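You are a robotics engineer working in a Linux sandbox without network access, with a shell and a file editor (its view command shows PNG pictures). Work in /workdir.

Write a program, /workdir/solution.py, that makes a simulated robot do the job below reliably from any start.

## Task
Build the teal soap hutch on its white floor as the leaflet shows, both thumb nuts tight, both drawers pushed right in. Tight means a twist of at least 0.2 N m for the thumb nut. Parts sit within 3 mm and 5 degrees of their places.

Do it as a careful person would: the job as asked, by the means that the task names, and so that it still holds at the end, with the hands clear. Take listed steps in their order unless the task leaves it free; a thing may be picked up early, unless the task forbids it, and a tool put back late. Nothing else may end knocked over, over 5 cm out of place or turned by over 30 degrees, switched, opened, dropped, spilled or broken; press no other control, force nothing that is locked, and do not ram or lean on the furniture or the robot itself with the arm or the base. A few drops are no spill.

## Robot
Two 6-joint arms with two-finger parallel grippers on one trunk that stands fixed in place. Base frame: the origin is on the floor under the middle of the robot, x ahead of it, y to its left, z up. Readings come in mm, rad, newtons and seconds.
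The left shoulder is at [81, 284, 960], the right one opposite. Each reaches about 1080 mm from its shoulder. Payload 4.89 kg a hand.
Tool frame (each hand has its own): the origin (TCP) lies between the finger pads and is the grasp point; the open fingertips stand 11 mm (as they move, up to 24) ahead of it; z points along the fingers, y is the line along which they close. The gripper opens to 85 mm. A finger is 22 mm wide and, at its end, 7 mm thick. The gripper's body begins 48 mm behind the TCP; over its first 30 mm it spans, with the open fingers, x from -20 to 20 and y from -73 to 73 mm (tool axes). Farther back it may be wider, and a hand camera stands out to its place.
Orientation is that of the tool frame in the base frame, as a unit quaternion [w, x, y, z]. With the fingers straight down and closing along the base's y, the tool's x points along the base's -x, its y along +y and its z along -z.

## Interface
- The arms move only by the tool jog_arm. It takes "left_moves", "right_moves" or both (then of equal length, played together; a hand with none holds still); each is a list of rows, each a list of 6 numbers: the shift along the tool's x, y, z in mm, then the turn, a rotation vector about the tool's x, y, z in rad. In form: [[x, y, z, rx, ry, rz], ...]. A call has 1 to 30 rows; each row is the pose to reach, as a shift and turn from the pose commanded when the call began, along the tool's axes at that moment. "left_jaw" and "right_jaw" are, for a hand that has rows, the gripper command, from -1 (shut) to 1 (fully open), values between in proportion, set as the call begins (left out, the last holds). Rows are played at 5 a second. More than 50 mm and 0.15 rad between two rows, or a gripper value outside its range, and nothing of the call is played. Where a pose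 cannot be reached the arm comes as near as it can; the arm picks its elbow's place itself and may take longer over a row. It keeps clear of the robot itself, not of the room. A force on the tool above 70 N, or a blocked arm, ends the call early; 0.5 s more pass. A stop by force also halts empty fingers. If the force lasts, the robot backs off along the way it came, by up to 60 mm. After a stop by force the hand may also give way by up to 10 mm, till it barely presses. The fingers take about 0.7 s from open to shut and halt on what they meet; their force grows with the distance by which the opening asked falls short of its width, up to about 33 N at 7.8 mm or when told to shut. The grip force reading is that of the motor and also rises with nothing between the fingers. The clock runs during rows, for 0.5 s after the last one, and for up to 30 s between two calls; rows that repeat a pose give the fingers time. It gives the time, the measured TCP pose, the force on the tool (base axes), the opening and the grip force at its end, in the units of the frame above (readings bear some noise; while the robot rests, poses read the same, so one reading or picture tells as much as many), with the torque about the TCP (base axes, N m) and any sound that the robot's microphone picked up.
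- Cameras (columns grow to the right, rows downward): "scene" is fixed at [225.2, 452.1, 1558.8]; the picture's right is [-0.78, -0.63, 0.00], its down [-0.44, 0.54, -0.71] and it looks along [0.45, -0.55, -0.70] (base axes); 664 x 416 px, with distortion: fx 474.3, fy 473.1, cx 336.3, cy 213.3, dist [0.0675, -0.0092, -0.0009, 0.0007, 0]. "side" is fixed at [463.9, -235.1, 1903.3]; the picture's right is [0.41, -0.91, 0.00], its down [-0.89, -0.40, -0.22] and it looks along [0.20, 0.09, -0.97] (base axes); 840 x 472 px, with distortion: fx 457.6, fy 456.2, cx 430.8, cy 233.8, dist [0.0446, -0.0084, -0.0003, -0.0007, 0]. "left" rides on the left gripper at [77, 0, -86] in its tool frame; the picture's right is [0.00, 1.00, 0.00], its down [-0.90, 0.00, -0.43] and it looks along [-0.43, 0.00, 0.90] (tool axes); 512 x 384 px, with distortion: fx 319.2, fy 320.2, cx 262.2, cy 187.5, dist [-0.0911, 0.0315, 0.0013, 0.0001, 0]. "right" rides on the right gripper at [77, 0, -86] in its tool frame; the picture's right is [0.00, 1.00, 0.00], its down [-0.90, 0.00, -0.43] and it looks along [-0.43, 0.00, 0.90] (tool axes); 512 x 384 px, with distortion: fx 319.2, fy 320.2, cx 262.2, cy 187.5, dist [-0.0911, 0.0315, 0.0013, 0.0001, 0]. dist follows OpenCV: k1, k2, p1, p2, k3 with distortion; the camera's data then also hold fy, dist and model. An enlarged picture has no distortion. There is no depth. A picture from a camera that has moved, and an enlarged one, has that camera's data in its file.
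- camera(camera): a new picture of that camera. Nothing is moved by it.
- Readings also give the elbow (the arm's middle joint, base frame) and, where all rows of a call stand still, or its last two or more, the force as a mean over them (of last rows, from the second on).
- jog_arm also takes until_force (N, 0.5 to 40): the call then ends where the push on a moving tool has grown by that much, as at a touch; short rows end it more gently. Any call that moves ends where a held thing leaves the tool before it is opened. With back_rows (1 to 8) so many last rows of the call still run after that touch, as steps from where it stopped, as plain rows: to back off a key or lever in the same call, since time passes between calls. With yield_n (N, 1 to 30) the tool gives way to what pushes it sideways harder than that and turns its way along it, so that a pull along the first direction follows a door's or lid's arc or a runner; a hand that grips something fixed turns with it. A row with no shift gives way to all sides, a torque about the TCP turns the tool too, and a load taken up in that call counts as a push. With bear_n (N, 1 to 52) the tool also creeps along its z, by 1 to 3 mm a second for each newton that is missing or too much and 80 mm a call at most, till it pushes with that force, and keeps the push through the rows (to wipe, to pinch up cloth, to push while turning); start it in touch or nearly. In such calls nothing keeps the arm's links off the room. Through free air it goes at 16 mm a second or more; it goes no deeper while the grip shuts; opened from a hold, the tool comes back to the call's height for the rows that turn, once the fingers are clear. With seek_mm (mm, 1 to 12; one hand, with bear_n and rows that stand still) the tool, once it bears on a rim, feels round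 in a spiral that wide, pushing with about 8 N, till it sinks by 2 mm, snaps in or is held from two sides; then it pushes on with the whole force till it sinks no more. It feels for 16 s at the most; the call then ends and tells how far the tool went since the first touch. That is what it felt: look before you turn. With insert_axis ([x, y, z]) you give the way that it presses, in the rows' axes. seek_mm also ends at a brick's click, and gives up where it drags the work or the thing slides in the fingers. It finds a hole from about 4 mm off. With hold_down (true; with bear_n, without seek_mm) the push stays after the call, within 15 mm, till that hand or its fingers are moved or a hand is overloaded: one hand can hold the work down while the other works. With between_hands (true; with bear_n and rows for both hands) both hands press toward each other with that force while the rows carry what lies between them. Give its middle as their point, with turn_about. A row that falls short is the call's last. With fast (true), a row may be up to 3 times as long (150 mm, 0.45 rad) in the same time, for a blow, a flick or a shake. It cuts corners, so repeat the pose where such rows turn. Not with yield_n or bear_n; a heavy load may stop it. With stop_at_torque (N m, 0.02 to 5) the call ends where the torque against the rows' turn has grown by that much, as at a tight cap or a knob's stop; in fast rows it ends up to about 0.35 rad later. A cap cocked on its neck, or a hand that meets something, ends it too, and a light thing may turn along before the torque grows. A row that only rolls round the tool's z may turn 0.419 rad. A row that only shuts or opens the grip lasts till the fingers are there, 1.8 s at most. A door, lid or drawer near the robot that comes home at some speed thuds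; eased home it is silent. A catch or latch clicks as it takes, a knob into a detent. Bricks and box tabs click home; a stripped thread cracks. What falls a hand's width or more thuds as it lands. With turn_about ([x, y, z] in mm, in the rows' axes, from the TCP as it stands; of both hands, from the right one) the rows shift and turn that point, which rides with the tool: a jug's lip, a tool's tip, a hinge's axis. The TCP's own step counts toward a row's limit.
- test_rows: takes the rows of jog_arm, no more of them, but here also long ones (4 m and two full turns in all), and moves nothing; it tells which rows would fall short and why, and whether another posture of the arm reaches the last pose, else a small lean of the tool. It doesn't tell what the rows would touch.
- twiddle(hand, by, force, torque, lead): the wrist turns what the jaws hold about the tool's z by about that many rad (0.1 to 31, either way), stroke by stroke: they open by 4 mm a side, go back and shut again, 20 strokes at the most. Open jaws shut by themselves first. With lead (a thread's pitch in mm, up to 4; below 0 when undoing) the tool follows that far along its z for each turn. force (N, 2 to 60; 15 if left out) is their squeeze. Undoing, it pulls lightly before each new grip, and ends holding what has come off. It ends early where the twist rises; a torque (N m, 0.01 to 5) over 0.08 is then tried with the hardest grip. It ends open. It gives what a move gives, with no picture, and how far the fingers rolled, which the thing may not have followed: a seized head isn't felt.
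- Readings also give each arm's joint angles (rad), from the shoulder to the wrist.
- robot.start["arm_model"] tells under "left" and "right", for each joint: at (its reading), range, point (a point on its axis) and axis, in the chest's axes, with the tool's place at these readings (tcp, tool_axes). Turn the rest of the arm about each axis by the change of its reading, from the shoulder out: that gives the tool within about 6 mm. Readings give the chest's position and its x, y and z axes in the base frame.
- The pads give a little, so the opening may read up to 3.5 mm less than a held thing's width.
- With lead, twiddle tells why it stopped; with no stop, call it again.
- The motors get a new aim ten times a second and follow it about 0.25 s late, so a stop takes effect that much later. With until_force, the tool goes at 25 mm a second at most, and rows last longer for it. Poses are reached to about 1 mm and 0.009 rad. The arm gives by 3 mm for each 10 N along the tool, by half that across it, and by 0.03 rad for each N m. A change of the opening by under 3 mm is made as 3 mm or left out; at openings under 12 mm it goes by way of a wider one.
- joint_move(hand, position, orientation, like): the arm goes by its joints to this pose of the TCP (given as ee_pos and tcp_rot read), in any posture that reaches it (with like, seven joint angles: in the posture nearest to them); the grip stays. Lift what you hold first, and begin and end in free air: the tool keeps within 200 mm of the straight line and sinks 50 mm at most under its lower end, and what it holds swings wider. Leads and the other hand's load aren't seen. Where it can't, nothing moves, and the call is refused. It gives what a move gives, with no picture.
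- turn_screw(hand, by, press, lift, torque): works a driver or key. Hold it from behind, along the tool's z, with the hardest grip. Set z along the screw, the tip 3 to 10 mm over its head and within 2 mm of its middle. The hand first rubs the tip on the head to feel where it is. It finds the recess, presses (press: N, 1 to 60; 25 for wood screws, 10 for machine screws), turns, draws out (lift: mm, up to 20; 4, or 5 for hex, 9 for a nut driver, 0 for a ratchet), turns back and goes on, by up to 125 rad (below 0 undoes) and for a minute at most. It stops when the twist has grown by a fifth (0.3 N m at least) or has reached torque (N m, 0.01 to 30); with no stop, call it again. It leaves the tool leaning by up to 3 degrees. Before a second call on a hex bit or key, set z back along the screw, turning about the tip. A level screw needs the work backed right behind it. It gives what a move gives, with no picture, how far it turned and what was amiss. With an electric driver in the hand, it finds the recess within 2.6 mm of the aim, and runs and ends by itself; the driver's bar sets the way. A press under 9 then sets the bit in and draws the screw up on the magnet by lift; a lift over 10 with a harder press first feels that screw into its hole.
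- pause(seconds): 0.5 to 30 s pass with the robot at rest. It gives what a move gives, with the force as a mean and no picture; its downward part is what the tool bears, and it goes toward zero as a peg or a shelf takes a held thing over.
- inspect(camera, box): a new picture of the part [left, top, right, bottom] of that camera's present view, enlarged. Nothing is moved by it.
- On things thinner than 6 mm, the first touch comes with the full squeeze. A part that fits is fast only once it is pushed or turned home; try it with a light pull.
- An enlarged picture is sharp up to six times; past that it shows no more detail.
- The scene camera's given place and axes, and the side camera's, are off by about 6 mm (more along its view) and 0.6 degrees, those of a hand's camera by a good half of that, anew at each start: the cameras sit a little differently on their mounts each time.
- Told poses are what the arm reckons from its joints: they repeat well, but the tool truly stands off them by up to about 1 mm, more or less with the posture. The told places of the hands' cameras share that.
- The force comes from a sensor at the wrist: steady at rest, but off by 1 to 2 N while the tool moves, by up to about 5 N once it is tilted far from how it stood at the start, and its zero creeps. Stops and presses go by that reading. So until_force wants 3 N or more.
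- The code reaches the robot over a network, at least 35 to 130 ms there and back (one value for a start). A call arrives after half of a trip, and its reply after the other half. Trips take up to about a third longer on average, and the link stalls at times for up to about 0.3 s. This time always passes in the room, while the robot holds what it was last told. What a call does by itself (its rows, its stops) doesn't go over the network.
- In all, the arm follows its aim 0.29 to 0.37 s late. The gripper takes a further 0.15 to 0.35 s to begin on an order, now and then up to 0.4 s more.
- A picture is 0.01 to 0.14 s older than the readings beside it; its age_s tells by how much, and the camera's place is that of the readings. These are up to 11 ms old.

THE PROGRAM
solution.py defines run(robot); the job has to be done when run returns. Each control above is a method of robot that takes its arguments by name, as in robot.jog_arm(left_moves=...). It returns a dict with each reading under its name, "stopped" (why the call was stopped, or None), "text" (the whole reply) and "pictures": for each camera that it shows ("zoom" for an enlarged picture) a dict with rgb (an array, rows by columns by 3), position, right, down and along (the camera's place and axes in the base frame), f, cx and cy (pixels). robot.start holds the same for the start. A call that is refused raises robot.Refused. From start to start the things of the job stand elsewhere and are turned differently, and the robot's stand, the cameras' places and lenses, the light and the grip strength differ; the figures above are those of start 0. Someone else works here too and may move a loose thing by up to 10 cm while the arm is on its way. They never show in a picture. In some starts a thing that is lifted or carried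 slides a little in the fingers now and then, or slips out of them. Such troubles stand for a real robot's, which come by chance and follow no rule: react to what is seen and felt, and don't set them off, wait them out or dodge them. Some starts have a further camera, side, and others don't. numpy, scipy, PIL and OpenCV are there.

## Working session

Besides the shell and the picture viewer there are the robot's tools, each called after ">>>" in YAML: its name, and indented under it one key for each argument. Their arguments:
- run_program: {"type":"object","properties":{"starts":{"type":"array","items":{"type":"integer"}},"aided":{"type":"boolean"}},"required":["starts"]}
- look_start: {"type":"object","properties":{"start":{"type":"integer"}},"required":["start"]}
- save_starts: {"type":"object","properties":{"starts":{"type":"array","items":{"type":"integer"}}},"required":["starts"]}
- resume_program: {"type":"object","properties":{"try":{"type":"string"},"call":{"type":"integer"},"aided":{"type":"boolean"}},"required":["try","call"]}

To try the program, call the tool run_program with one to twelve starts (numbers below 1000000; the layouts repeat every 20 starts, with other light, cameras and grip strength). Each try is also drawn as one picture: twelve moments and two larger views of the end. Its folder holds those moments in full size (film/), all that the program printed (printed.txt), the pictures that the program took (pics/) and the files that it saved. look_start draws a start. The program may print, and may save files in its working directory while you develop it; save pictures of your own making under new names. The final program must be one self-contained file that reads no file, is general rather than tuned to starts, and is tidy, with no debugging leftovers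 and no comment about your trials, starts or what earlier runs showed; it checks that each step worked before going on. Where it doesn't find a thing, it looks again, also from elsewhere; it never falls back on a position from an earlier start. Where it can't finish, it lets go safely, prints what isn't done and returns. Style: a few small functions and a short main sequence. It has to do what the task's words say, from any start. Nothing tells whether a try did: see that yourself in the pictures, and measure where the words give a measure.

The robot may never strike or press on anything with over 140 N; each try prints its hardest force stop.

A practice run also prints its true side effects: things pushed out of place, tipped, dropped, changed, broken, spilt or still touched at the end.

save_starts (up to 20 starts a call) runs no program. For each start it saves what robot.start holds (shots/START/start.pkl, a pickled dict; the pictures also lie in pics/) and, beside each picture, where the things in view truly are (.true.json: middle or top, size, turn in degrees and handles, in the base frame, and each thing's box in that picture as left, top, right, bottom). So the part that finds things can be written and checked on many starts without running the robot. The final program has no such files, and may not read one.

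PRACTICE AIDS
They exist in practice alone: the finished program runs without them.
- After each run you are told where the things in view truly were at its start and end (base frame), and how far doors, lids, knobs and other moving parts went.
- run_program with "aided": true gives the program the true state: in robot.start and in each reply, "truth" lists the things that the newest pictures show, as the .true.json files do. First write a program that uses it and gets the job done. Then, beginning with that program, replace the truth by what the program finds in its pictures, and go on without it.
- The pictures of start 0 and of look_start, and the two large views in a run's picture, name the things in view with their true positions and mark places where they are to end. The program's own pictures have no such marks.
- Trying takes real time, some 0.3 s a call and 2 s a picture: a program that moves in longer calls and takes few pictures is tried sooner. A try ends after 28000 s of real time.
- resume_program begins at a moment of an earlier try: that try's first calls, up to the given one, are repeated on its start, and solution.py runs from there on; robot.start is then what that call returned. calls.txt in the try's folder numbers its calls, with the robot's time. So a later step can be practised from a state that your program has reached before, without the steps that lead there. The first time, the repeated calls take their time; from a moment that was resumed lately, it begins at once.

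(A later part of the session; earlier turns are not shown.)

```bash
cd /workdir; cat src/a_geom.py src/a2_parts.py src/b_see.py
```

```text
"""Builds the soap hutch in the leaflet's order, guided by the two hand cameras.

Lengths are in mm and poses are 4 x 4 matrices in the base frame. A part's own axes are those
that it has in the finished hutch: x to the back, y to the left, z up.
"""
import collections
import contextlib
import copy
import functools
import itertools

import cv2
import numpy as np
from scipy.linalg import eigh
from scipy.spatial.distance import cdist
from scipy.spatial.transform import Rotation

X, Y, Z = np.eye(3)
SAME = np.eye(4)
BENCH = 740.0


class Failure(Exception):
    """What ends the job."""


class Trouble(Failure):
    """A step that did not work, but may be tried again."""


# ---------------------------------------------------------------- poses

def shift(x=0.0, y=0.0, z=0.0):
    pose = np.eye(4)
    pose[:3, 3] = x, y, z
    return pose


def twist(step):
    """The pose that shifts by step[:3] and turns by the rotation vector step[3:]."""
    pose = shift(*step[:3])
    pose[:3, :3] = cv2.Rodrigues(np.array(step[3:], float))[0]
    return pose


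def turn(axis, degrees):
    pose = np.eye(4)
    pose[:3, :3] = cv2.Rodrigues(axis * np.radians(degrees))[0]
    return pose


def turn_at(point, axis, degrees):
    return shift(*point) @ turn(axis, degrees) @ inv(shift(*point))


def fingers_down(yaw, tilt):
    """The tool with its fingers down, tilted forward about the line along which they close."""
    return turn(Z, yaw) @ turn(Y, 180 - tilt)


def inv(pose):
    return np.linalg.inv(pose)


def step_between(a, b):
    """The shift and turn that lead from pose a to pose b, along the axes of a."""
    way = inv(a) @ b
    return np.r_[way[:3, 3], Rotation.from_matrix(way[:3, :3]).as_rotvec()]


def apart(a, b):
    """How far two poses lie apart, in mm and degrees."""
    step = step_between(a, b)
    return np.linalg.norm(step[:3]), np.degrees(np.linalg.norm(step[3:]))


def placed(pose, points):
    return np.asarray(points) @ pose[:3, :3].T + pose[:3, 3]


def unit(v):
    return v / np.maximum(np.linalg.norm(v, axis=-1, keepdims=True), 1e-9)


# ---------------------------------------------------------------- shapes

def loft(colour, outlines, axis, levels):
    """The faces and edges of a solid that has these outlines at rising levels along the axis 0, 1 or 2."""
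    rings = np.array([np.insert(np.array(outline, float), axis, level, 1) for outline, level in zip(outlines, levels)])
    up = np.eye(3)[axis]
    if np.cross(rings[0], np.roll(rings[0], -1, 0)).sum(0) @ up < 0:
        rings = rings[:, ::-1]
    ahead = np.roll(rings, -1, 1)
    sides = unit(np.cross(ahead[:-1] - rings[:-1], rings[1:] - rings[:-1]))
    normals = np.concatenate([[sides[0] * 0 - up], sides, [sides[0] * 0 + up]])
    faces, edges = [(rings[0], -up, colour, False), (rings[-1], up, colour, False)], []
    for k, i in np.ndindex(rings.shape[:2]):
        edges.append((rings[k, i], ahead[k, i], normals[k, i], normals[k + 1, i]))
        if k < len(sides):
            rounded = max(sides[k, i] @ sides[k, i - 1], sides[k, i] @ sides[k, (i + 1) % len(rings[k])]) > 0.8
            faces.append((np.array([rings[k, i], ahead[k, i], ahead[k + 1, i], rings[k + 1, i]]), sides[k, i], colour, rounded))
            edges.append((rings[k, i], rings[k + 1, i], sides[k, i - 1], sides[k, i]))
    return faces, edges


def prism(colour, outline, axis, low, high):
    return loft(colour, [outline] * 2, axis, sorted((low, high)))


def box(colour, xs, ys, zs):
    return prism(colour, [(xs[0], ys[0]), (xs[1], ys[0]), (xs[1], ys[1]), (xs[0], ys[1])], 2, *zs)


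def arc(centre, radius, start, end, count):
    angles = np.radians(np.linspace(start, end, count))
    return list(np.c_[np.cos(angles), np.sin(angles)] * radius + centre)


def peg(colour, centre, width, axis, low, high):
    return prism(colour, arc(centre, width / 2, 0, 342, 20), axis, low, high)


def turned(colour, centre, widths, levels):
    return loft(colour, [arc(centre, width / 2, 0, 342, 20) for width in widths], 2, levels)


def unmarked(solid):
    """A solid that hides and bars things, but whose own edges are not looked for."""
    faces, edges = solid
    return faces, [(a, b, 0 * a, 0 * b) for a, b, _, _ in edges]


def moved(pose, solids):
    axes = pose[:3, :3]
    return [([(placed(pose, corners), axes @ normal, *look) for corners, normal, *look in faces],
             [(*placed(pose, (a, b)), axes @ one, axes @ other) for a, b, one, other in edges]) for faces, edges in solids]


def both(size):
    return -size / 2, size / 2


class Thing:
    """A rigid thing made of prisms, with its pose as last measured."""

    def __init__(self, name, solids, pose=None):
        self.name, self.solids, self.pose = name, solids, pose
        self.faces = [face for faces, _ in solids for face in faces]
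        self.edges = np.array([edge for _, edges in solids for edge in edges])
        ends = [np.array(edges)[:, :2].reshape(-1, 3) for _, edges in solids]
        self.boxes = np.array([(corners.min(0), corners.max(0)) for corners in ends])
        self.dots = np.vstack([np.linspace(a, b, int(np.linalg.norm(b - a) / 12) + 2) for a, b, _, _ in self.edges])
        self.dots = self.dots[np.unique(np.round(self.dots / 3), axis=0, return_index=True)[1]]
        self.corners = np.array(list(itertools.product(*zip(self.dots.min(0), self.dots.max(0)))))

    def points(self):
        return placed(self.pose, self.dots)

    def distance(self, points):
        """How far each point lies outside the boxes round the solids."""
        local = placed(inv(self.pose), points)[:, None]
        out = np.maximum(self.boxes[:, 0] - local, local - self.boxes[:, 1])
        return (np.linalg.norm(np.maximum(out, 0), axis=2) + np.minimum(out.max(2), 0)).min(1)

    def at(self, pose):
        """The same thing, thought of as lying elsewhere."""
        other = copy.copy(self)
        other.pose = pose
        return other


# ---------------------------------------------------------------- the parts

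HOLES = [(x, y) for y in (-135, 135) for x in (40, -55)]
PEGS = (-54, -18, 18, 54)
FLOOR_TOP, CHEEK_HEIGHT, DOWEL_DEPTH = 18.0, 165.0, 13.0
LOOSE = 38.0  # the opening at which the back panel can swing upright between leaning fingers


def floor_shape():
    jig = [unmarked(box("wood", (x * i, 103 * i), (y * j, 168 * j), (0, 11)))
           for i in (-1, 1) for j in (-1, 1) for x, y in ((48, 150.5), (85.5, 111))]
    return [box("white", (-84.9, 85), both(300), (0, 18)), box("teal", (-85, -84.9), both(300), (0, 17.9)),
            box("wood", (-75, 65), both(8), (18, 29.5)), *(peg("dark", hole, 10.3, 2, 18, 18.05) for hole in HOLES), *jig]


def dowel_shape():
    return [turned("wood", (0, 0), (5.3, 8, 8, 5.3), (0, 2.5, 32.5, 35))]


def strip_shape():
    return [box("wood", both(30), both(160), (-5, 12.5)), *(peg("dark", (0, y), 10.3, 2, 12.5, 12.55) for y in PEGS),
            *(peg("white", (0, y), 7, 2, 12.5, 12.55) for y in (-72, 72))]


def comb_shape():
    bars = [(x - 9, x + 9) for x in (-24.5, 60.5)]
    return [*(box("wood", xs, ys, (-5, 34.5)) for xs in bars for ys in ((-22, -8), (8, 62), (78, 132), (139, 156.5))),
            *(unmarked(box("wood", xs, (-21.9, 156.4), (-5, -0.1))) for xs in bars)]


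def rests_shape():
    return [*(box("wood", (6 * i, 22 * i), (90.5 * j, 108.5 * j), (-29, 3.5)) for i in (-1, 1) for j in (-1, 1)),
            *(unmarked(box("wood", both(43), (90.6 * j, 108.4 * j), (-29, -5))) for j in (-1, 1))]


def cheek_shape(inward):
    low = [(-85, 0), (85, 0), (85, 100), (-54, 100), (-54, 86.7), (-66, 86.7), (-66, 100), *arc((-73, 88), 12, 90, 180, 5)]
    high = [(85, 100), (85, 165), *arc((22, 145), 20, 90, 180, 6), *arc((-33, 135), 35, 0, -90, 8)]
    return [prism("teal", low, 1, *both(15)), prism("teal", high, 1, *both(15)), peg("steel", (35, 0), 5.7, 2, 165, 190),
            box("wood", (-74, 66), (7.5 * inward, 15.5 * inward), (52, 60)),
            box("wood", (70.5, 77.2), (1.5 * inward, 7.52 * inward), (1, 165.02))]


def shelf_shape():
    return [box("white", (-68, 77), both(253), (0, 8.6)), box("white", (-77, -68), both(253), (0, 19.4)),
            box("white", (-40, 77), both(9), (8.6, 41.4))]


def rod_shape():
    return [peg("steel", (0, 0), 9.5, 1, *both(289)), *(peg("steel", (0, 0), 15, 1, s * 144.5, s * 154) for s in (-1, 1))]


def roof_shape():
    return [box("teal", both(75), both(300), (0, 15)), box("teal", (28.5, 37.5), both(220), (15, 43)),
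            *(peg("dark", (-12.5, y), 7.5, 2, 15, 15.05) for y in (-135, 135))]


def nut_shape():
    return [peg("brass", (0, 0), 18.3, 2, 0, 4.8), turned("brass", (0, 0), (27, 27, 22.5), (4.8, 15.7, 16.8))]


def drawer_shape():
    return [box("teal", (-77, -68), both(121), (0, 49.3)), box("white", (71, 77), both(109), (0, 45)),
            *(box("white", (-68, 77), (s * 54.5, s * 60.5), (0, 45)) for s in (-1, 1)),
            box("white", (-68, 71), both(109), (0, 4)),
            peg("white", (0, 27), 9, 0, -88.5, -77), peg("white", (0, 27), 17, 0, -94, -88.5)]


def fingertip(opening):
    """How far the fingertips stand ahead of the TCP."""
    return np.sqrt(57 ** 2 - (opening / 2 - 5) ** 2) - 32.6


def hand_shape(opening):
    gap, tip = opening / 2, fingertip(opening)
    finger = [(gap, tip), (gap + 7.5, tip), (gap + 7.5, tip - 8), (gap + 14, tip - 8), (gap + 14, tip - 42), (gap, tip - 42)]
    links = [(gap, tip - 43), (gap + 14, tip - 36), (gap + 32, tip - 42), (62 + 0.12 * opening, -62 - 0.3 * opening),
             (45, -100), (0, -100), (0, -47), (0.7 * gap, -47)]
    return [*(prism("dark", np.array(part) * [side, 1], 0, *both(width))
              for part, width in ((finger, 22), (links, 36)) for side in (-1, 1)),
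            box("dark", (58, 95), both(28), (-116, -80)), box("dark", (-54, -30), both(28), (-116, -80)),
            prism("dark", arc((0, 0), 39, 0, 315, 8), 2, -200, -100)]


# A grip is the tool's pose, seen from the part. A goal is a place for a part, with the names of the things
# that take it there, a function that gives the ways in for a grip, and one that ends the job.
# A way holds the part's poses, seen from the goal: first those while it is held, then those
# that the hand goes on to as if it still held it.
Grip = collections.namedtuple("Grip", "cost pose width point")
Goal = collections.namedtuple("Goal", "pose mates ways finish")
Way = collections.namedtuple("Way", "cost held after turn", defaults=[(), SAME])
CHEEKS = ("right cheek", "left cheek")
RARE = 8.0  # the cost of a grip that is only meant for a fallen part


def pinches(points, yaw, width, tilts, cost=0.0, short=0.0):
    """Grips whose fingertips cross one of the points, the first being the best, or end so far short of it.

    At yaw 0 they close along y.
    """
    return [Grip(cost + 0.3 * k + (tilt / 40) ** 2,
                 shift(*point) @ turn(Z, yaw + flip) @ shift(-short * np.sign(tilt)) @ fingers_down(0, tilt)
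                 @ shift(-np.clip(0.3 * tilt, -11, 11), 0, -fingertip(width)), width, np.array(point, float))
            for k, point in enumerate(points) for flip in (0, 180) for tilt in tilts]


def regripped(pose, grips):
    """The same grips on a part that is turned by pose."""
    return [grip._replace(pose=inv(pose) @ grip.pose) for grip in grips]


def spins(axis, step, span=360):
    return [turn(axis, angle) for angle in range(0, span, step)]


def flat(height=0.0, step=5, span=360):
    """The ways in which a thing may stand on the bench."""
    return [shift(z=BENCH + height) @ spin for spin in spins(Z, step, span)]


def strewn(rest, step, span):
    """The ways in which a small thing may rest on the bench, or on the parts that it can fall on."""
    return [lie @ rest for level in (0, 8, 17, FLOOR_TOP + 69, FLOOR_TOP + CHEEK_HEIGHT + 15) for lie in flat(level, step, span)]


class Part(Thing):
    """A thing to build in.

    lies are the ways in which it is laid out, falls those in which a small one may lie once it
    has fallen, and rests those in which it can be put on the bench. home is its goal. alike are
    the turns that leave it looking the same.
    """

    def __init__(self, name, solids, lies, grips, home, alike=(SAME,), rests=(SAME,), falls=()):
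        super().__init__(name, solids)
        self.lies, self.grips, self.home, self.alike, self.rests, self.falls = lies, grips, home, alike, rests, falls
        self.tall = self.corners[:, 2].max() > 100


def from_above(height, end=0.0):
    return lambda grip: [Way(0, [shift(z=z) for z in (height, height - 12, end)])]


def shelf_ways(grip):
    """Rolled, the shelf is narrower and can't catch the edge of a cheek; it is levelled between them."""
    level = [shift(-30, 0, 4), shift(z=4), SAME]
    return [Way(0, [shift(x, 0, 32) @ turn_at(4.3 * Z, X, roll) for x in (-165, -147, -30)] + level) for roll in (-13, 13)]


def drawer_ways(grip):
    return [Way(0, [*(shift(x, 0, 3) for x in (-163, -135, -60)), shift(-60)])]


def panel_ways(grip):
    """The arms are too short to hold the panel upright over its grooves. It is set into their mouths
    leaning, drawn against their front walls and pushed upright by the loosened fingers."""
    steps = [shift(x, 0, CHEEK_HEIGHT + z) for x, z in ((2, 8), (2, -2), (-1, -3.5))]
    loose = shift((LOOSE - grip.width) / 2)
    return [Way(lean / 3, [step @ turn_at(-3 * X, Y, -lean) for step in steps],
                [shift(z=CHEEK_HEIGHT - 3) @ tilt @ loose for tilt in (turn(Y, -lean), turn_at(grip.point, Y, -lean - 15))])
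            for lean in range(9, 28, 3)]


def roof_ways(grip):
    """The holes have play enough for the roof to lean a little."""
    return [Way(lean / 2, [shift(z=z) @ turn_at((-37.5, 0, 0), Y, -lean) for z in (31, 19, 0)]) for lean in (0, 2, 4)]


def rod_ways(grip):
    return [Way(roll / 40, [shift(z=z) @ turn(Y, -roll) for z in (22, 11)]) for roll in (0, 15, 30, 45)]


def nut_ways(grip):
    """The hand screws the nut down in strokes, the longer the better."""
    return [Way(120 / half, [shift(z=z) @ turn(Z, half) for z in (16, 6.5)], [turn(Z, half * k) for k in (1, 0.5, 0, -0.5, -1)])
            for half in (30, 45, 60)]


def either_way_up(turns, height):
    return [*turns, *(spin @ turn_at(height / 2 * Z, X, 180) for spin in turns)]


def dowel(hole):
    """One that has fallen over is taken at a slant, or first pulled into the open by its ends."""
    lying = shift(z=4) @ turn(Y, 90) @ shift(z=-17.5)
    grips = (pinches([(0, 0, 17)], 0, 8, range(-40, 41, 10))[:9] + pinches([(0, 0, 12)], 0, 8, (45, -45), RARE, 12.3)
             + regripped(lying, pinches([(0, 0, 0.8)], 90, 35, (0,), RARE) + pinches([(0, 0, 0.8)], 90, 35, (-38, 38), RARE, 2)))
    return Part("dowel", dowel_shape(), flat(5, span=1), grips,
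                Goal(shift(*hole, FLOOR_TOP - DOWEL_DEPTH), ["floor"], from_above(DOWEL_DEPTH + 6, 3), set_down),
                either_way_up(spins(Z, 15), 35), [lying], strewn(lying, 12, 180))


def cheek(name, side):
    """One that has fallen flat is taken by its stud."""
    grips = (pinches([(14, 0, 126), (-15, 0, 74), (-32, 0, 68)], 0, 15, range(-60, 61, 10))
             + pinches([(35, 0, 167)], 90, 5.7, (45, -45), RARE, 10.2))
    return Part(name, cheek_shape(-side), flat(5), grips,
                Goal(shift(0, 135 * side, FLOOR_TOP), ["floor", "dowel"], from_above(35 - DOWEL_DEPTH + 6), set_down))


def panel():
    grips = [grip for y in range(-60, 61, 20)
             for grip in pinches([(0, y, 126), (0, y, 136)], 90, 6, range(-70, 71, 10), (y / 30) ** 2)]
    return Part("back panel", [box("white", both(6), both(265), (0, 162.5))], flat(5, span=180), grips,
                Goal(shift(73.8, 0, FLOOR_TOP), CHEEKS, panel_ways, stand_up), either_way_up(spins(Z, 180), 162.5), [])


def shelf():
    return Part("shelf", shelf_shape(), flat(), pinches([(x, 0, 13) for x in (0, 15, -15, 30, -25)], 0, 9, range(-30, 31, 10)),
                Goal(shift(-7, 0, FLOOR_TOP + 60), CHEEKS, shelf_ways, set_down))


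def rod():
    grips = [grip for y in (0, -30, 30) for z, cost in ((-9, 0), (-5.3, RARE))
             for grip in pinches([(0, y, z)], 90, 9.5, range(-40, 41, 10), cost + abs(y) / 30)]
    return Part("rod", rod_shape(), flat(29, 3, 180), grips, Goal(shift(-60, 0, FLOOR_TOP + 91.5), CHEEKS, rod_ways, set_down),
                spins(Z, 180), [shift(z=7.5)], strewn(shift(z=7.5), 3, 180))


def roof():
    grips = [grip for y in range(-90, 91, 30) for point, width, cost in (((33, y, 19), 9, 0), ((0, y, 3.5), 75, 1))
             for grip in pinches([point], 90, width, range(-50, 51, 10), cost + (y / 40) ** 2)]
    return Part("roof", roof_shape(), flat(step=4), grips,
                Goal(shift(47.5, 0, FLOOR_TOP + CHEEK_HEIGHT), CHEEKS, roof_ways, set_down))


def nut(side):
    """One that has fallen over is righted by a quarter turn at a time."""
    edgeways, over = shift(z=13.5) @ turn(Y, 90) @ shift(z=-10), turn_at(8.4 * Z, X, 180)
    slanted = pinches([(0, 0, 2.5)], 0, 27, (45, -45), RARE, 3.5)
    return Part("thumb nut", nut_shape(), flat(span=1),
                pinches([(0, 0, 4)], 0, 27, range(-40, 41, 10))[:9] + slanted + regripped(over, slanted),
                Goal(shift(35, 135 * side, FLOOR_TOP + CHEEK_HEIGHT + 15), CHEEKS, nut_ways, screw_on),
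                spins(Z, 15), [SAME, edgeways], strewn(SAME, 1, 1) + strewn(over, 1, 1) + strewn(edgeways, 30, 360))


def drawer(side):
    return Part("drawer", drawer_shape(), flat(), pinches([(-72.5, y, 24) for y in (25, -25)], 90, 9, range(-30, 31, 10)),
                Goal(shift(-6.2, 65.75 * side, FLOOR_TOP), ["floor", *CHEEKS], drawer_ways, push_home))

# ---------------------------------------------------------------- fitting shapes to pictures

LAB = {"bench": (42, 10, 16), "white": (72, 1, 4), "teal": (55, -30, -3), "wood": (50, 14, 30),
       "brass": (42, 5, 42), "steel": (42, 0, 2), "dark": (12, 2, 3)}
BEVEL = 0.6  # the radius to which the parts' edges are rounded


class Picture:
    """An undistorted picture; its pose has the columns right, down, along and position."""

    def __init__(self, data, mount):
        self.f, self.centre = data["f"], np.array([data["cx"], data["cy"]])
        self.pose = shift(*data["position"])
        axes = np.array([data["right"], data["down"], data["along"]]).T
        self.pose[:3, :3] = Rotation.from_matrix(axes).as_matrix()
        self.pose = self.pose @ mount
        rgb = cv2.GaussianBlur(data["rgb"].astype(np.float32) / 255, (0, 0), 0.7)
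        self.lab = cv2.cvtColor(rgb, cv2.COLOR_RGB2Lab)
        self.size = np.array(self.lab.shape[1::-1])
        self.hands = []

    def project(self, points):
        """Pixels and depths of points of the base frame."""
        local = placed(inv(self.pose), points)
        return local[..., :2] / np.maximum(local[..., 2:], 1) * self.f + self.centre, local[..., 2]


def render(picture, things):
    """The nearness (one over depth), look and colour that each pixel ought to have."""
    near = np.zeros(picture.size[::-1], np.float32)
    index = np.zeros(near.shape, np.int32)
    looks, colours = [hash(("bench", 0, 0, 2))], [LAB["bench"]]
    for thing in things + picture.hands:
        view = inv(picture.pose) @ thing.pose
        for corners, normal, colour, rounded in thing.faces:
            local, facing = placed(view, corners), view[:3, :3] @ normal
            if facing @ local[0] >= 0 or local[:, 2].min() < 8:
                continue
            pixels = local[:, :2] / local[:, 2:] * picture.f + picture.centre
            low = np.maximum(pixels.min(0).astype(int), 0)
            high = np.minimum(pixels.max(0).astype(int) + 2, picture.size)
            if (high <= low).any():
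                continue
            inside = np.zeros((high - low)[::-1], np.uint8)
            cv2.fillPoly(inside, [np.round((pixels - low) * 16).astype(np.int32)], 1, shift=4)
            u, v = ((np.arange(low[k], high[k]) - picture.centre[k]) / picture.f for k in (0, 1))
            nearness = (facing[0] * u + facing[1] * v[:, None] + facing[2]) / (facing @ local[0])
            nearness = nearness.clip(1 / local[:, 2].max(), 1 / local[:, 2].min())
            window = np.s_[low[1]:high[1], low[0]:high[0]]
            front = (inside > 0) & (nearness > near[window])
            near[window][front], index[window][front] = nearness[front], len(looks)
            way = () if rounded else np.round(2 * thing.pose[:3, :3] @ normal).astype(int).tolist()
            looks.append(hash((colour, *way)))
            colours.append(LAB[colour])
    return cv2.erode(near, np.ones((3, 3))), np.array(looks)[index], np.array(colours, np.float32)[index]


def outline(picture, thing, rendering):
    """Points on the edges of a thing that the picture ought to show.

    Gives the points, their pixels, the direction across the edge, the colour step to expect
    in that direction, and whether the edge stands apart from others.
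    """
    a, b = placed(thing.pose, thing.edges[:, 0]), placed(thing.pose, thing.edges[:, 1])
    normals = thing.edges[:, 2:] @ thing.pose[:3, :3].T
    front = np.einsum("eki,ei->ek", normals, picture.pose[:3, 3] - a) > 0
    sharp = (normals[:, 0] * normals[:, 1]).sum(1) < 0.8
    corner = normals.sum(1)
    rim = unit(np.cross(b - a, a - picture.pose[:3, 3]))
    rim = np.where(front.all(1)[:, None], unit(corner), rim * np.sign((rim * corner).sum(1))[:, None])
    a, b = (end + BEVEL * sharp[:, None] * (rim - corner) for end in (a, b))
    (from_pixel, from_depth), (to_pixel, to_depth) = picture.project(a), picture.project(b)
    shown = ((front.sum(1) == 1) | (front.all(1) & sharp)) & (np.minimum(from_depth, to_depth) > 20)
    counts = np.ceil(np.linalg.norm(to_pixel - from_pixel, axis=1) / 4).clip(1, 300).astype(int) * shown
    edge = np.repeat(np.arange(len(a)), counts)
    along = (np.arange(len(edge)) - (np.cumsum(counts) - counts)[edge] + 0.5) / counts[edge]
    points = a[edge] + along[:, None] * (b - a)[edge]
    pixels, depth = picture.project(points)
    across = unit(to_pixel - from_pixel)[edge, ::-1] * [1, -1]
    near, look, colour = rendering

    def beside(image, offset):
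        u, v = np.round(pixels + offset * across).clip(0, picture.size - 1).astype(int).T
        return image[v, u]

    keep = ((pixels > 5) & (pixels < picture.size - 6)).all(1) & (beside(near, 0) * (depth - 2) < 1)
    keep &= beside(look, -1.6) != beside(look, 1.6)
    alone = (beside(look, -4) == beside(look, -1.6)) & (beside(look, 4) == beside(look, 1.6))
    step = beside(colour, 1.6) - beside(colour, -1.6)
    return points[keep], pixels[keep], across[keep], step[keep], alone[keep]


def contrast(picture, pixels, across, step, reach):
    """How strong an edge of the expected sense is at each pixel from -reach to reach across."""
    line = pixels[:, None] + np.arange(-reach - 1, reach + 2)[:, None] * across[:, None]
    aside = 1.2 * across[:, None, ::-1] * [1, -1]
    lab = sum(cv2.remap(picture.lab, (line + k * aside).astype(np.float32), None, cv2.INTER_LINEAR,
                        borderMode=cv2.BORDER_REPLICATE) for k in (-1, 0, 1)) / 3
    slope = (lab[:, 2:] - lab[:, :-2]) / 2
    sense = np.einsum("npi,ni->np", unit(slope), unit(step * [0.5, 1, 1]))
    return np.linalg.norm(slope, axis=2) * np.where(step.any(1)[:, None], (1 + 2 * sense).clip(0, 1), 1)


def leverage(picture, points, across, pose):
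    """How far each point moves across its edge, in pixels, for a small step of pose."""
    local = placed(inv(picture.pose), points)
    inward = -(across * local[:, :2]).sum(1) / local[:, 2]
    pull = np.c_[across, inward] * picture.f / local[:, 2:] @ picture.pose[:3, :3].T @ pose[:3, :3]
    return np.c_[pull, np.cross(placed(inv(pose), points), pull)]


def best_step(strength, rows, spread, expected):
    """The step, within about its spread, that lays the most points on edges."""
    if len(rows) < 10:
        return np.zeros(6)
    strength = cv2.GaussianBlur((strength / (strength + 3)).astype(np.float32), (7, 1), 1.2)
    strength[:, [0, -1]] = strength.mean()
    reach, random = strength.shape[1] // 2, np.random.default_rng(0)
    best, some = np.zeros((1, 6)), np.arange(len(rows))[::len(rows) // 400 + 1]
    for scale in (1.0, 0.4, 0.2, 0.1):
        steps = np.r_[best, best[random.integers(len(best), size=2000)] + random.normal(size=(2000, 6)) * spread * scale]
        at = np.round(steps @ rows[some].T + expected[some] + reach).astype(int).clip(0, 2 * reach)
        score = strength[some, at].mean(1) - 0.003 * ((steps / spread) ** 2).sum(1)
        best = steps[np.argsort(-score)[:20]]
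    return best[0]


def nearest_peaks(strength, expected, width):
    """For each point the offset of the edge near the expected one, and how much it counts."""
    before, here, after = strength[:, :-2], strength[:, 1:-1], strength[:, 2:]
    offset = np.arange(here.shape[1]) - here.shape[1] // 2
    offset = offset + (0.5 * (before - after) / np.minimum(before + after - 2 * here, -1e-6)).clip(-1, 1)
    peak = (here >= before) & (here > after)
    weight = peak * here ** 2 / (here ** 2 + 2) * np.exp(-0.5 * ((offset - expected[:, None]) / width) ** 2)
    pick = np.arange(len(weight)), weight.argmax(1)
    return offset[pick], weight[pick]


def edge_samples(pictures, scene, things, movers, reach):
    """For each point on the things' outlines: how the movers and the mount shift it, the contrast
    across it, how far to trust it, and the numbers of its thing and its picture."""
    samples = []
    for picture in pictures:
        rendering = render(picture, things + [thing for thing in scene if thing not in things])
        for k, thing in enumerate(things):
            points, pixels, across, step, alone = outline(picture, thing, rendering)
            if len(points):
                rows = np.zeros((len(points), len(movers) + 1, 6))
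                rows[:, -1] = rows[:, movers.index(picture)] = -leverage(picture, points, across, picture.pose)
                if thing in movers:
                    rows[:, k] = leverage(picture, points, across, thing.pose)
                samples.append((rows.reshape(len(points), -1), contrast(picture, pixels, across, step, reach),
                                np.where(alone, 0.3, 0.04), np.full(len(points), k), np.full(len(points), movers.index(picture))))
    return [np.concatenate(column) for column in zip(*samples)]


def fit(pictures, scene, spreads, anchors=(), wobble=(1e-3, 1e-6), mount=(1e-3, 1e-6)):
    """Moves things, each by about its spread at most, till their edges lie on those in the pictures.

    Anchors are things that stay. Each picture may be off by wobble (mm, rad), and all of them
    together by mount. Gives the share of its edges that each thing was found to have, and the
    correction of the mount.
    """
    things, movers = [*spreads, *anchors], [*spreads, *pictures]
    spread = np.concatenate([*spreads.values(), *[np.repeat(wobble, 3)] * len(pictures), np.repeat(mount, 3)])
    moved = np.zeros(len(spread))
    for reach, widths in ((30, (3, 2, 1.5)), (8, (2.5, 1.5, 1, 1)), (4, (1.2, 1, 0.8, 0.8))):
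        samples = edge_samples(pictures, scene, things, movers, reach)
        if not samples:
            return dict.fromkeys(things, 0.0), SAME
        rows, strength, trust, owner, source = samples
        expected = np.zeros(len(rows))
        for k in reversed(range(len(movers) if reach > 10 else 0)):
            block, mine = np.s_[6 * k:6 * k + 6], (owner == k) & (k < len(spreads))
            mine |= (source == k) & ((owner >= len(spreads)) | (mount[0] > 1))
            room = spread[block] + spread[-6:] * (k >= len(spreads))
            expected += rows[:, block] @ best_step(strength[mine], rows[mine, block], room, expected[mine])
        for width in widths:
            offset, weight = nearest_peaks(strength, expected, width)
            weighted = rows.T * (weight * trust)
            step = np.linalg.solve(weighted @ rows + np.diag(spread ** -2.0), weighted @ offset - moved / spread ** 2)
            expected = rows @ step
        moved += step
        for k, mover in enumerate(movers):
            mover.pose = mover.pose @ twist(step[6 * k:6 * k + 6] + step[-6:] * (mover in pictures))
    found = {thing: share(rows[owner == k, 6 * k:6 * k + 3], weight[owner == k] > 0.2) for k, thing in enumerate(things[:len(spreads)])}
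    return found, twist(moved[-6:])


def share(pulls, found):
    """The share of edge points that were found; it is less if those that fix one direction are missing."""
    ways, slack = unit(pulls), 6 * np.eye(3)
    worst = eigh(ways[found].T @ ways[found] + slack, ways.T @ ways + slack, eigvals_only=True)[0]
    plain = found.sum() / (len(found) + 5)
    return np.sqrt(plain * min(plain, worst))


def hue(lab):
    """Which of a few plain colours each pixel is nearest to, however brightly it is lit."""
    plain = np.array([LAB[colour] for colour in ("bench", "white", "teal", "brass")], float)
    return cdist(*(c[:, 1:] / (c[:, :1] + 16) for c in (lab, plain))).argmin(1)


def colour_share(pictures, thing, scene):
    """The share of a thing's pixels that have the colour they ought to."""
    others, right = [t for t in scene if t is not thing], []
    for picture in pictures:
        near, _, colour = render(picture, others + [thing])
        mine = near > render(picture, others)[0]
        right += list(hue(picture.lab[mine]) == hue(colour[mine]))
    return sum(right) / (len(right) + 5)


def likeness(pictures, thing, scene, spread, anchors=(), wobble=(1e-3, 1e-6)):
    """Fits a copy of the thing to the pictures; gives how well it fits, from 0 to 1, and its pose."""
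    ghost, views = thing.at(thing.pose), [copy.copy(picture) for picture in pictures]
    edges = fit(views, scene, {ghost: spread}, anchors, wobble)[0][ghost]
    return edges * (0.4 + 0.6 * colour_share(views, ghost, scene)), ghost.pose
```

```bash
cd /workdir; cat src/b2_search.py src/c_arm.py src/d_plan.py
```

```text
# ---------------------------------------------------------------- searching the bench

CELL = 4.0
AREA_LOW, AREA_CELLS = np.array([440.0, -1020.0]), np.array([200, 430])


class Survey:
    """The colour slopes that several pictures agree on, in level planes over the bench.

    What the known things hide is left out, and so are their own edges.
    """

    def __init__(self, pictures, known):
        self.pictures, self.planes, self.sources = pictures, {}, []
        for picture in pictures:
            near, look, _ = render(picture, known)
            near[(look != np.roll(look, 1, 0)) | (look != np.roll(look, 1, 1))] = 1
            lab = cv2.GaussianBlur(picture.lab, (0, 0), picture.f / 330) * np.float32([0.5, 1, 1])
            self.sources.append(np.dstack([lab, cv2.dilate(near, np.ones((3, 3)))]))

    def plane(self, height):
        level = round(height / 5)
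        if level not in self.planes:
            xs, ys = np.meshgrid(*(AREA_LOW[k] + CELL * np.arange(AREA_CELLS[k]) for k in (0, 1)), indexing="ij")
            total, count = 0, 0
            for picture, source in zip(self.pictures, self.sources):
                pixels, depth = picture.project(np.dstack([xs, ys, np.full_like(xs, 5 * level)]))
                view = cv2.remap(source, pixels.astype(np.float32), None, cv2.INTER_LINEAR, borderValue=(0, 0, 0, 1))
                seen = cv2.erode(np.uint8(view[..., 3] * np.maximum(depth - 8, 10) < 1), np.ones((3, 3)))
                slope = np.dstack(np.gradient(view[..., :3], axis=(0, 1))).transpose(2, 0, 1)
                total, count = total + seen * slope / (np.linalg.norm(slope, axis=0) + 3), count + seen
            self.planes[level] = np.float32(total / (count + 1.0))
        return self.planes[level]

    def match(self, thing, pose):
        """For every cell of the bench, how well the thing would fit there, lying as in pose."""
        eye = shift(-300, 0, pose[2, 3] + 470) @ turn(Y, 147) @ turn(Z, -90)
        model = Picture(dict(f=400, cx=160, cy=160, rgb=np.zeros((320, 320, 3)), position=eye[:3, 3],
                             right=eye[:3, 0], down=eye[:3, 1], along=eye[:3, 2]), SAME)
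        ghost = thing.at(pose)
        points, _, across, step, _ = outline(model, ghost, render(model, [ghost]))
        way = unit(leverage(model, points, across, SAME)[:, :2])
        weights = np.float32(way[:, :, None] * unit(step * [0.5, 1, 1])[:, None]).reshape(-1, 6)
        chosen = np.flatnonzero(step.any(1))
        chosen, inner = chosen[::len(chosen) // 90 + 1], AREA_CELLS - 90
        score = np.zeros(inner, np.float32)
        for k in chosen:
            i, j = np.round(points[k, :2] / CELL).astype(int).clip(-45, 45) + 45
            score += np.einsum("c,cij->ij", weights[k], self.plane(points[k, 2])[:, i:i + inner[0], j:j + inner[1]])
        return score / max(len(chosen), 1)

    def guesses(self, thing, lies):
        """The likeliest poses of a thing, out of all places and the given ways to lie."""
        lies, scores = np.array(lies), np.array([self.match(thing, lie) for lie in lies])
        for _ in range(400):
            k, i, j = np.unravel_index(scores.argmax(), scores.shape)
            yield shift(*(AREA_LOW + CELL * (np.array([i, j]) + 45))) @ lies[k]
            alike = (np.abs(lies - lies[k]) < [0.55, 0.55, 0.55, 12]).all((1, 2))
            scores[alike, max(i - 5, 0):i + 6, max(j - 5, 0):j + 7] = -1


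def stain(picture, colours, known):
    """Gives, for points, 1 where the picture shows one of the colours and nothing known accounts for it,
    -1 where it shows another, and 0 where it can't tell."""
    near, _, expected = render(picture, known)
    shown, expected = (hue(lab.reshape(-1, 3)).reshape(near.shape) for lab in (picture.lab, expected))
    mine = np.isin(shown, hue(np.array([LAB[colour] for colour in colours]))) & (picture.lab[..., 0] > 18)
    votes = cv2.GaussianBlur(np.where(mine, shown != expected, -1).astype(np.float32), (0, 0), 2)
    votes[[0, -1]] = votes[:, [0, -1]] = 0

    def vote(points):
        pixels, depth = picture.project(points)
        u, v = np.moveaxis(pixels.clip(0, picture.size - 1).astype(int), -1, 0)
        return np.where(points[..., 2] < BENCH - 4, -2, votes[v, u] * (near[v, u] * (depth - 10) < 1)).mean(-1)
    return vote


def tumbled(pictures, thing, known, bounds):
    """The poses, turned anyhow, in which a large thing covers the most of its colours that is not accounted for."""
    random, middle, size = np.random.default_rng(0), thing.dots.mean(0), np.ptp(thing.dots, axis=0)
    dots = (random.choice(thing.dots, 150) - middle) * np.sqrt(random.uniform(0.3, 1.1, (150, 1)))
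    votes = {picture: stain(picture, {face[2] for face in thing.faces} & {"white", "teal"}, known) for picture in pictures}

    def cover(places, axes):
        points = dots @ axes.swapaxes(-1, -2) + places[..., None, :]
        sights = (np.einsum("...i,...ij->...j", unit(places - picture.pose[:3, 3]), axes) for picture in pictures)
        return sum(vote(points) * (np.abs(sight) @ (1 / size)) for vote, sight in zip(votes.values(), sights))

    places = random.uniform(*bounds, (30000, 3))
    axes = Rotation.random(len(places), random).as_matrix()
    keep = np.argsort(-cover(places, axes))[:300]
    places, axes = places[keep], axes[keep]
    for scale in np.geomspace(1, 0.04, 25):
        steps = random.normal(size=(len(places), 30, 6)) * scale * (np.arange(30) > 0)[:, None]
        places = places[:, None] + 40 * steps[..., :3]
        axes = Rotation.from_rotvec(0.6 * steps[..., 3:].reshape(-1, 3)).as_matrix().reshape(-1, 30, 3, 3) @ axes[:, None]
        covers = cover(places, axes)
        keep = np.argsort(-covers.max(1))[:round(60 + 240 * scale)]
        places, axes = (tried[keep, covers[keep].argmax(1)] for tried in (places, axes))
    poses = []
    for place, rotation in zip(places, Rotation.from_matrix(axes).as_rotvec()):
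        pose = twist(np.r_[place, rotation]) @ shift(*-middle)
        if all(max(apart(pose, other)) > 20 for other in poses):
            poses.append(pose)
    return poses


# ---------------------------------------------------------------- the arms

UPPER_ARM, FOREARM, WRIST_OFFSET, WRIST_LINK, WRIST_TO_TCP = 425, 392, 134, 100, 242
WIDE = 85.0


@functools.lru_cache
def gripper(opening):
    return Thing("gripper", hand_shape(opening))


class Arm:
    """One arm with its gripper and camera.

    Its posture is told by six numbers: the bearing, radius and height of the wrist, seen from
    the shoulder, and the pitch, lean and roll of the tool.
    """

    def __init__(self, cell, name, side):
        self.cell, self.name, self.side = cell, name, side
        self.shoulder = shift(*cell.reading["chest position"]) @ shift(60, 420 * side)
        self.lens = Picture(cell.reading["pictures"][name], SAME)
        self.camera, self.mount = inv(self.pose) @ self.lens.pose, SAME
        self.aim, self.load, self.grip = self.pose, None, None
        self.rest = shift(430, 470 * side, BENCH + 420) @ fingers_down(0, 10)

    def read(self, what):
        return np.array(self.cell.reading[f"{self.name}_{what}"], float)

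    @property
    def pose(self):
        pose = shift(*self.read("ee_pos"))
        pose[:3, :3] = Rotation.from_quat(np.roll(self.read("tcp_rot"), -1)).as_matrix()
        return pose

    @property
    def opening(self):
        return float(self.read("opening").clip(0, WIDE))

    @property
    def other(self):
        return next(arm for arm in self.cell.arms if arm is not self)

    def posture(self, pose):
        x, y, z = placed(inv(self.shoulder) @ pose, -WRIST_TO_TCP * Z)
        radius = np.sqrt(max(x * x + y * y - WRIST_OFFSET ** 2, 1))
        bearing = np.degrees(np.arctan2(y, x) + self.side * np.arctan2(WRIST_OFFSET, radius))
        axes = turn(Z, -bearing) @ pose @ turn(Y, 180)
        angles = np.arctan2(axes[0, 2], axes[2, 2]), np.arcsin(-axes[1, 2].clip(-1, 1)), np.arctan2(axes[1, 0], axes[1, 1])
        return np.r_[bearing, radius - WRIST_LINK * np.cos(angles[0]), z + WRIST_LINK * np.sin(angles[0]), np.degrees(angles)]

    def chain(self, posture):
        """The tool's pose in a posture, and balls (centre and radius) that fill out the arm."""
        bearing, radius, height, pitch, lean, roll = posture
        plane, across = self.shoulder @ turn(Z, bearing), -self.side * WRIST_OFFSET
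        link = plane @ shift(radius, across, height) @ turn(Y, pitch)
        hand = link @ shift(WRIST_LINK) @ turn(X, lean) @ turn(Z, roll) @ turn(Y, 180) @ shift(z=WRIST_TO_TCP)
        span = np.hypot(radius, height)
        rise = np.arctan2(height, radius) + np.arccos(min((span ** 2 + UPPER_ARM ** 2 - FOREARM ** 2) / (2 * span * UPPER_ARM), 1))
        elbow, wrist = UPPER_ARM * np.array([np.cos(rise), 0, np.sin(rise)]), np.array([radius, 0, height])
        centres = np.vstack([placed(plane, np.linspace(0.4 * elbow, elbow, 5) + across * Y), placed(plane, np.linspace(elbow, wrist, 8)),
                             placed(plane, np.linspace(wrist - 0.15 * across * Y, wrist + 0.7 * across * Y, 4)),
                             placed(link, np.outer((-20, 25, 70), X)),
                             placed(hand, np.outer((-265, -220, -175, -130), Z))])
        return hand, np.c_[centres, np.full(len(centres), 50)]

    def spare(self, pose):
        """About how many mm the arm has to spare in this pose; below 0 it is out of reach."""
        bearing, radius, height, pitch, lean, roll = self.posture(pose)
        return min(UPPER_ARM + FOREARM - np.hypot(radius, height), radius - 220, 6 * (173.5 - abs(roll)),
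                   6 * (72 - abs(lean)), 6 * (70 - abs(pitch + 20)), 6 * (80 - abs(bearing)))

    def balls(self, pose):
        hand = [(0, 0, -10, 45), (0, 35, -70, 45), (0, -35, -70, 45), (70, 0, -98, 35)]
        return np.vstack([self.chain(self.posture(pose))[1], [(*placed(pose, ball[:3]), ball[3]) for ball in hand]])

    def gaps(self, pose, opening, things, load=None, balls=None):
        """The room that the arm and its load, at this pose, leave to the bench, to things and to balls."""
        dots = [placed(pose, gripper(round(opening)).dots)]
        dots += [load.at(pose @ inv(self.grip)).points()] if load else []
        body = np.vstack([np.insert(np.vstack(dots), 3, 0, axis=1), self.chain(self.posture(pose))[1]])
        low, high = body[:, :3] - body[:, 3:], body[:, :3] + body[:, 3:]
        gaps = [low[:, 2].min() - BENCH]
        for thing in things:
            corners = placed(thing.pose, thing.corners)
            close = body[((low < corners.max(0) + 50) & (high > corners.min(0) - 50)).all(1)]
            gaps.append((thing.distance(close[:, :3]) - close[:, 3]).min() if len(close) else np.inf)
        if balls is not None:
            gaps.append((cdist(body[:, :3], balls[:, :3]) - body[:, 3:] - balls[:, 3]).min() - 65)
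        return np.array(gaps)

    def call(self, control, **options):
        reading = self.cell.reading
        try:
            reading.update(getattr(self.cell.robot, control)(**options))
        except self.cell.robot.Refused as refusal:
            raise Trouble(f"the {self.name} arm refused: {refusal}")
        for arm in self.cell.arms:
            if arm.load and arm.opening < 2:
                part, arm.load, self.aim = arm.load, None, self.pose
                raise Trouble(f"the {part.name} slipped out of the fingers")
            if arm.load:
                arm.load.pose = arm.pose @ inv(arm.grip)
        return reading["stopped"] or ("out of reach" if "out of reach" in reading["text"] else None)

    def play(self, poses, opening=None, **options):
        """Moves the tool through the poses, one a row; gives why it was stopped, if it was."""
        if opening is not None:
            options[f"{self.name}_jaw"] = float(np.clip(2 * opening / WIDE - 1, -1, 1))
        for k in range(0, len(poses), 30):
            rows = [step_between(self.aim, pose).tolist() for pose in poses[k:k + 30]]
            stopped = self.call("jog_arm", **{f"{self.name}_moves": rows}, **options)
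            self.aim = self.pose if stopped or "bear_n" in options else self.aim @ twist(rows[-1])
            if stopped:
                return stopped
        return None

    def slide(self, goal, stride=25.0, **options):
        """Moves the tool in a straight line, by stride a row."""
        step = step_between(self.aim, goal)
        count = int(max(np.linalg.norm(step[:3]), np.linalg.norm(step[3:]) * 300) / stride) + 1
        return self.play([self.aim @ twist(step * k / count) for k in range(1, count + 1)], **options)

    def sync(self):
        """In free air the tool stands near its aim; this keeps the aim as reckoned from drifting."""
        self.aim = self.aim @ twist(0.3 * step_between(self.aim, self.pose))

    def jaws(self, opening):
        self.play([self.aim] * 3, opening)

    def route(self, goal):
        """Rows that lead to the goal, over and in front of what is in the way, or None."""
        ends = np.array([self.posture(self.aim), self.posture(goal)])
        things, balls = self.cell.obstacles(self.load), self.other.balls(self.other.pose)
        needed = np.minimum(self.gaps(self.aim, self.opening, things, self.load, balls) - 0.5, 2)
        best, least = None, np.inf
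        for up, back in sorted(itertools.product((0, 50, 110, 180, 260), (0, 90, 190)), key=sum):
            cost = (up + back) / 300
            if cost >= least:
                break
            vias = ends + [0, -back, up, 0, 0, 0]
            vias[:, 1] = np.minimum(vias[:, 1], np.sqrt(np.maximum((UPPER_ARM + FOREARM - 12) ** 2 - vias[:, 2] ** 2, 0)))
            poses = self.rows_through([ends[0], *vias, ends[1]] if cost else ends)
            for pose in poses[:-1]:
                gaps = self.gaps(pose, self.opening, things, self.load, balls)
                cost += np.exp(1.5 - gaps / (11 if self.load else 7)).sum() if (gaps > needed).all() else np.inf
                if cost >= least:
                    break
            else:
                best, least = poses, cost
        return best

    def rows_through(self, postures):
        poses = []
        for a, b in zip(postures, postures[1:]):
            marks = [self.chain(posture)[0] for posture in np.linspace(a, b, 9)]
            longest = max(max(np.array(apart(*pair)) / (36, 6.5)) for pair in zip(marks, marks[1:]))
            poses += [self.chain(posture)[0] for posture in np.linspace(a, b, int(8 * longest) + 2)[1:]]
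        return poses

    def travel(self, goal, opening=None):
        """Takes the tool through free air to the goal; the other arm makes room if it has to."""
        poses = self.route(goal)
        stopped = self.play(poses + [goal], opening) if poses else "no free way"
        if stopped in ("no free way", "out of reach") and not self.other.load and self.other.park():
            return self.travel(goal, opening)
        if not stopped and apart(self.pose, goal)[0] > 4:
            self.aim = self.pose
            stopped = self.slide(goal, 5)
        if stopped:
            raise Trouble(f"the {self.name} arm did not get there: {stopped}")
        self.sync()

    def park(self):
        """Takes the arm out of the way; tells whether it had to move."""
        if apart(self.pose, self.rest)[0] < 20 or not self.route(self.rest):
            return False
        self.travel(self.rest, WIDE)
        return True

    def snap(self, points=None):
        """A picture by this hand's camera, enlarged to show the points."""
        low, high = np.zeros(2), self.lens.size
        if points is not None:
            self.lens.pose = self.pose @ self.camera
            pixels, depth = self.lens.project(points)
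            pixels = pixels.clip(0, high)
            half = np.maximum(np.ptp(pixels, axis=0) / 2 + 10, high * np.clip(42 / depth.mean(), 1 / 12, 1))
            middle = (pixels.min(0) + pixels.max(0)) / 2
            low, high = np.maximum(middle - half, 0), np.minimum(middle + half, high)
        reply = self.cell.robot.inspect(camera=self.name, box=[int(v) for v in (*low, *high)])
        picture = Picture(reply["pictures"]["zoom"], self.mount)
        picture.hands = [gripper(round(arm.opening)).at(arm.pose) for arm in self.cell.arms]
        return picture

    def eye_pose(self, target, yaw, pitch, distance):
        """The tool's pose from which the camera sees the target a little off the fingers."""
        sight = self.camera @ turn(X, 5)
        pose = fingers_down(yaw, pitch - np.degrees(np.arccos(sight[2, 2])))
        return shift(*(target - placed(pose @ sight, distance * Z))) @ pose

    def watch(self, points, way, distance=420.0, keep_off=()):
        """Takes the camera to where it has a free view of the points, from about the given way."""
        target, options = points.mean(0), []
        balls = np.vstack([self.other.balls(pose) for pose in (self.other.pose, *keep_off)])
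        for yaw, pitch, far in itertools.product(range(-135, 136, 15), (15, 30, 42, 54, 66), (1, 1.3, 1.7, 2.2)):
            pose = self.eye_pose(target, yaw, pitch, far * distance)
            if self.spare(pose) > 25:
                eye = (pose @ self.camera)[:3, 3]
                rays = np.linspace(points, eye, 20)[2:]
                hidden = (cdist(rays.reshape(-1, 3), balls[:, :3]) < balls[:, 3]).any(1).reshape(len(rays), -1)
                for thing in self.cell.things:
                    hidden |= (thing.distance(rays.reshape(-1, 3)) < 0).reshape(hidden.shape)
                cost = 1 - unit(target - eye) @ unit(way) + 0.3 * far + hidden.any(0).mean()
                options.append((cost + apart(self.pose, pose)[0] / 4000, len(options), pose))
        for _, _, pose in sorted(options):
            if self.gaps(pose, WIDE, self.cell.obstacles(), balls=balls).min() > 25 and self.route(pose):
                return self.travel(pose, WIDE)
        raise Trouble(f"the {self.name} camera finds no view")


class Cell:
    """The robot, the things that it has seen, and fences round what else it must keep clear of."""

    def __init__(self, robot):
        self.robot, self.reading = robot, dict(robot.start)
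        self.arms = [Arm(self, "left", 1), Arm(self, "right", -1)]
        self.floor = Thing("floor", floor_shape())
        self.things, self.hutch, self.fences, self.span = [], [self.floor], [], (AREA_LOW, AREA_LOW + CELL * AREA_CELLS)
        self.unseen = [Thing("unseen", [box("bench", (550, 1200), both(2000), (0, 200))], shift(z=BENCH))]
        self.shots = {arm: [] for arm in self.arms}

    def others(self, but):
        return [thing for thing in self.things if thing is not but]

    def obstacles(self, but=None):
        return self.others(but) + self.fences + self.unseen


# ---------------------------------------------------------------- choosing a hand and a grip

STAND_OFF = 70.0
SEATED = 4.0  # how far off its place a seated part may seem to be, at its worst point
READY = shift(-15, 0, 28)  # leaves room for a part that has slid down in the fingers
Plan = collections.namedtuple("Plan", "cost arm grip take goal way")


def wider(grip):
    return min(grip.width + 14, WIDE)


def offset(part, pose):
    """How far the part lies from a pose, at its worst point."""
    return min(np.linalg.norm(part.points() - part.at(pose @ alike).points(), axis=1).max() for alike in part.alike)


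def strain(arm, poses, near, opening, things):
    """What it costs to go through poses at the edge of the reach, and through near close to things."""
    spare = np.array([arm.spare(pose) for pose in poses])
    if spare.min() < 4:
        return np.inf
    gaps = np.concatenate([arm.gaps(pose, opening, things) for pose in near])
    return np.exp(2 - spare / 14).sum() + np.exp(0.5 - gaps / 4).sum() if gaps.min() > 0.5 else np.inf


def way_out(part):
    """The moves that lift a part clear; a tall one that has fallen is first stood up on its foot."""
    up = part.pose[:3, 2]
    angle = np.degrees(np.arccos(min(up[2], 1))) * part.tall
    turns = [turn_at(part.pose[:3, 3], unit(np.cross(up, Z)), angle * k) for k in np.linspace(0, 1, round(angle / 10) + 1)]
    return turns[1:] + [shift(z=45 if part.tall else 30) @ turns[-1]]


def best_take(cell, arm, part, grip):
    """The least strain of taking the part, and the turn that leaves it alike to do it with."""
    options = []
    for alike in part.alike:
        pose = part.pose @ alike @ grip.pose
        near = [pose, pose @ shift(z=-30), pose @ shift(z=-STAND_OFF)]
        lifted = [move @ pose for move in way_out(part.at(part.pose @ alike))]
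        options.append((strain(arm, near + lifted, near + lifted[:-1], wider(grip), cell.obstacles()), alike))
    return min(options, key=lambda option: option[0])


def best_way(cell, arm, part, grip, goal, turns):
    """The easiest way to the goal, in the base frame, for a part in this grip and turned by one of the turns."""
    options = []
    for alike, way in itertools.product(turns, goal.ways(grip)):
        held, after = ([goal.pose @ pose @ alike for pose in poses] for poses in (way.held, way.after))
        near = [pose @ grip.pose for pose in held + after]
        near.append(near[-1] @ shift(z=-40))
        cost = way.cost + strain(arm, near + [READY @ near[0]], near, wider(grip), cell.obstacles(part))
        options.append(Way(cost, held, after, alike))
    return min(options, key=lambda way: way.cost)


def choose(cell, part, goal, most=np.inf):
    """The easiest plan to take a part from where it lies to the goal, or None."""
    best = Plan(most, None, None, None, None, None)
    for grip, arm in itertools.product(sorted(part.grips, key=lambda grip: grip.cost), cell.arms):
        cost, take = best_take(cell, arm, part, grip) if grip.cost < best.cost else (np.inf, None)
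        if grip.cost + cost < best.cost:
            way = best_way(cell, arm, part, grip, goal, [alike for alike in part.alike if alike[2, 2] > 0])
            best = min(best, Plan(grip.cost + cost + way.cost, arm, grip, take, goal, way), key=lambda plan: plan.cost)
    return best if best.arm else None


@contextlib.contextmanager
def imagined(poses):
    """Thinks of things as lying elsewhere for a while."""
    real = {thing: thing.pose for thing in poses}
    for thing, pose in poses.items():
        thing.pose = pose
    yield
    for thing, pose in real.items():
        thing.pose = pose


def spots(cell, part, rest):
    """Free places on the bench for a part to rest, those near it and square to the hutch first."""
    options = []
    for x, y, angle in itertools.product(range(-300, 201, 10), range(-300, 301, 10), (0, 15, -15, 45, -45, 90, -90, 180)):
        pose = shift(part.pose[0, 3] + x, part.pose[1, 3] + y, BENCH) @ turn(Z, angle) @ rest
        points = part.at(pose).points()
        if (cell.span[0] < points[:, :2]).all() and (points[:, :2] < cell.span[1]).all():
            options.append((np.hypot(x + 35, y) + (abs(angle) + apart(part.pose, pose)[1]) / 2, len(options), pose, points))
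    margin = 7 if np.ptp(part.dots, axis=0).max() > 50 else 35
    for _, _, pose, points in sorted(options):
        if all(thing.distance(points).min() > margin for thing in cell.obstacles(part)):
            yield Goal(pose, (), from_above(15), set_down)


def detour(cell, part, built=()):
    """A plan to lay the part at a place from which it can be built in, once these others are, or else righted."""
    for rest in part.rests:
        for spot in itertools.islice(spots(cell, part, rest), 40):
            with imagined({part: spot.pose, **{other: other.home.pose for other in built}}):
                onward = choose(cell, part, part.home, 40)
            plan = (onward or rest[2, 2] > part.pose[2, 2] + 0.5) and choose(cell, part, spot, RARE + 14)
            if plan:
                return plan
    raise Failure(f"no hand gets at the {part.name}")


def way_home(cell, part):
    """The next plan that gets the part nearer to its place, or None once it is there."""
    if offset(part, part.home.pose) < SEATED:
        return None
    return choose(cell, part, part.home) or detour(cell, part)


def way_aside(cell, part, built):
    """A plan to move a part that these others would bar the way to, once they are built in, or else None."""
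    with imagined({other: other.home.pose for other in built}):
        free = choose(cell, part, part.home, 40)
    return None if free else detour(cell, part, built)


def way_back(cell, plan, part, origin):
    """A plan to put a held part back where it was taken from."""
    goal = Goal(origin, (), from_above(45 if part.tall else 25), set_down)
    return plan._replace(goal=goal, way=best_way(cell, plan.arm, part, plan.grip._replace(pose=plan.arm.grip), goal, [SAME]))
```

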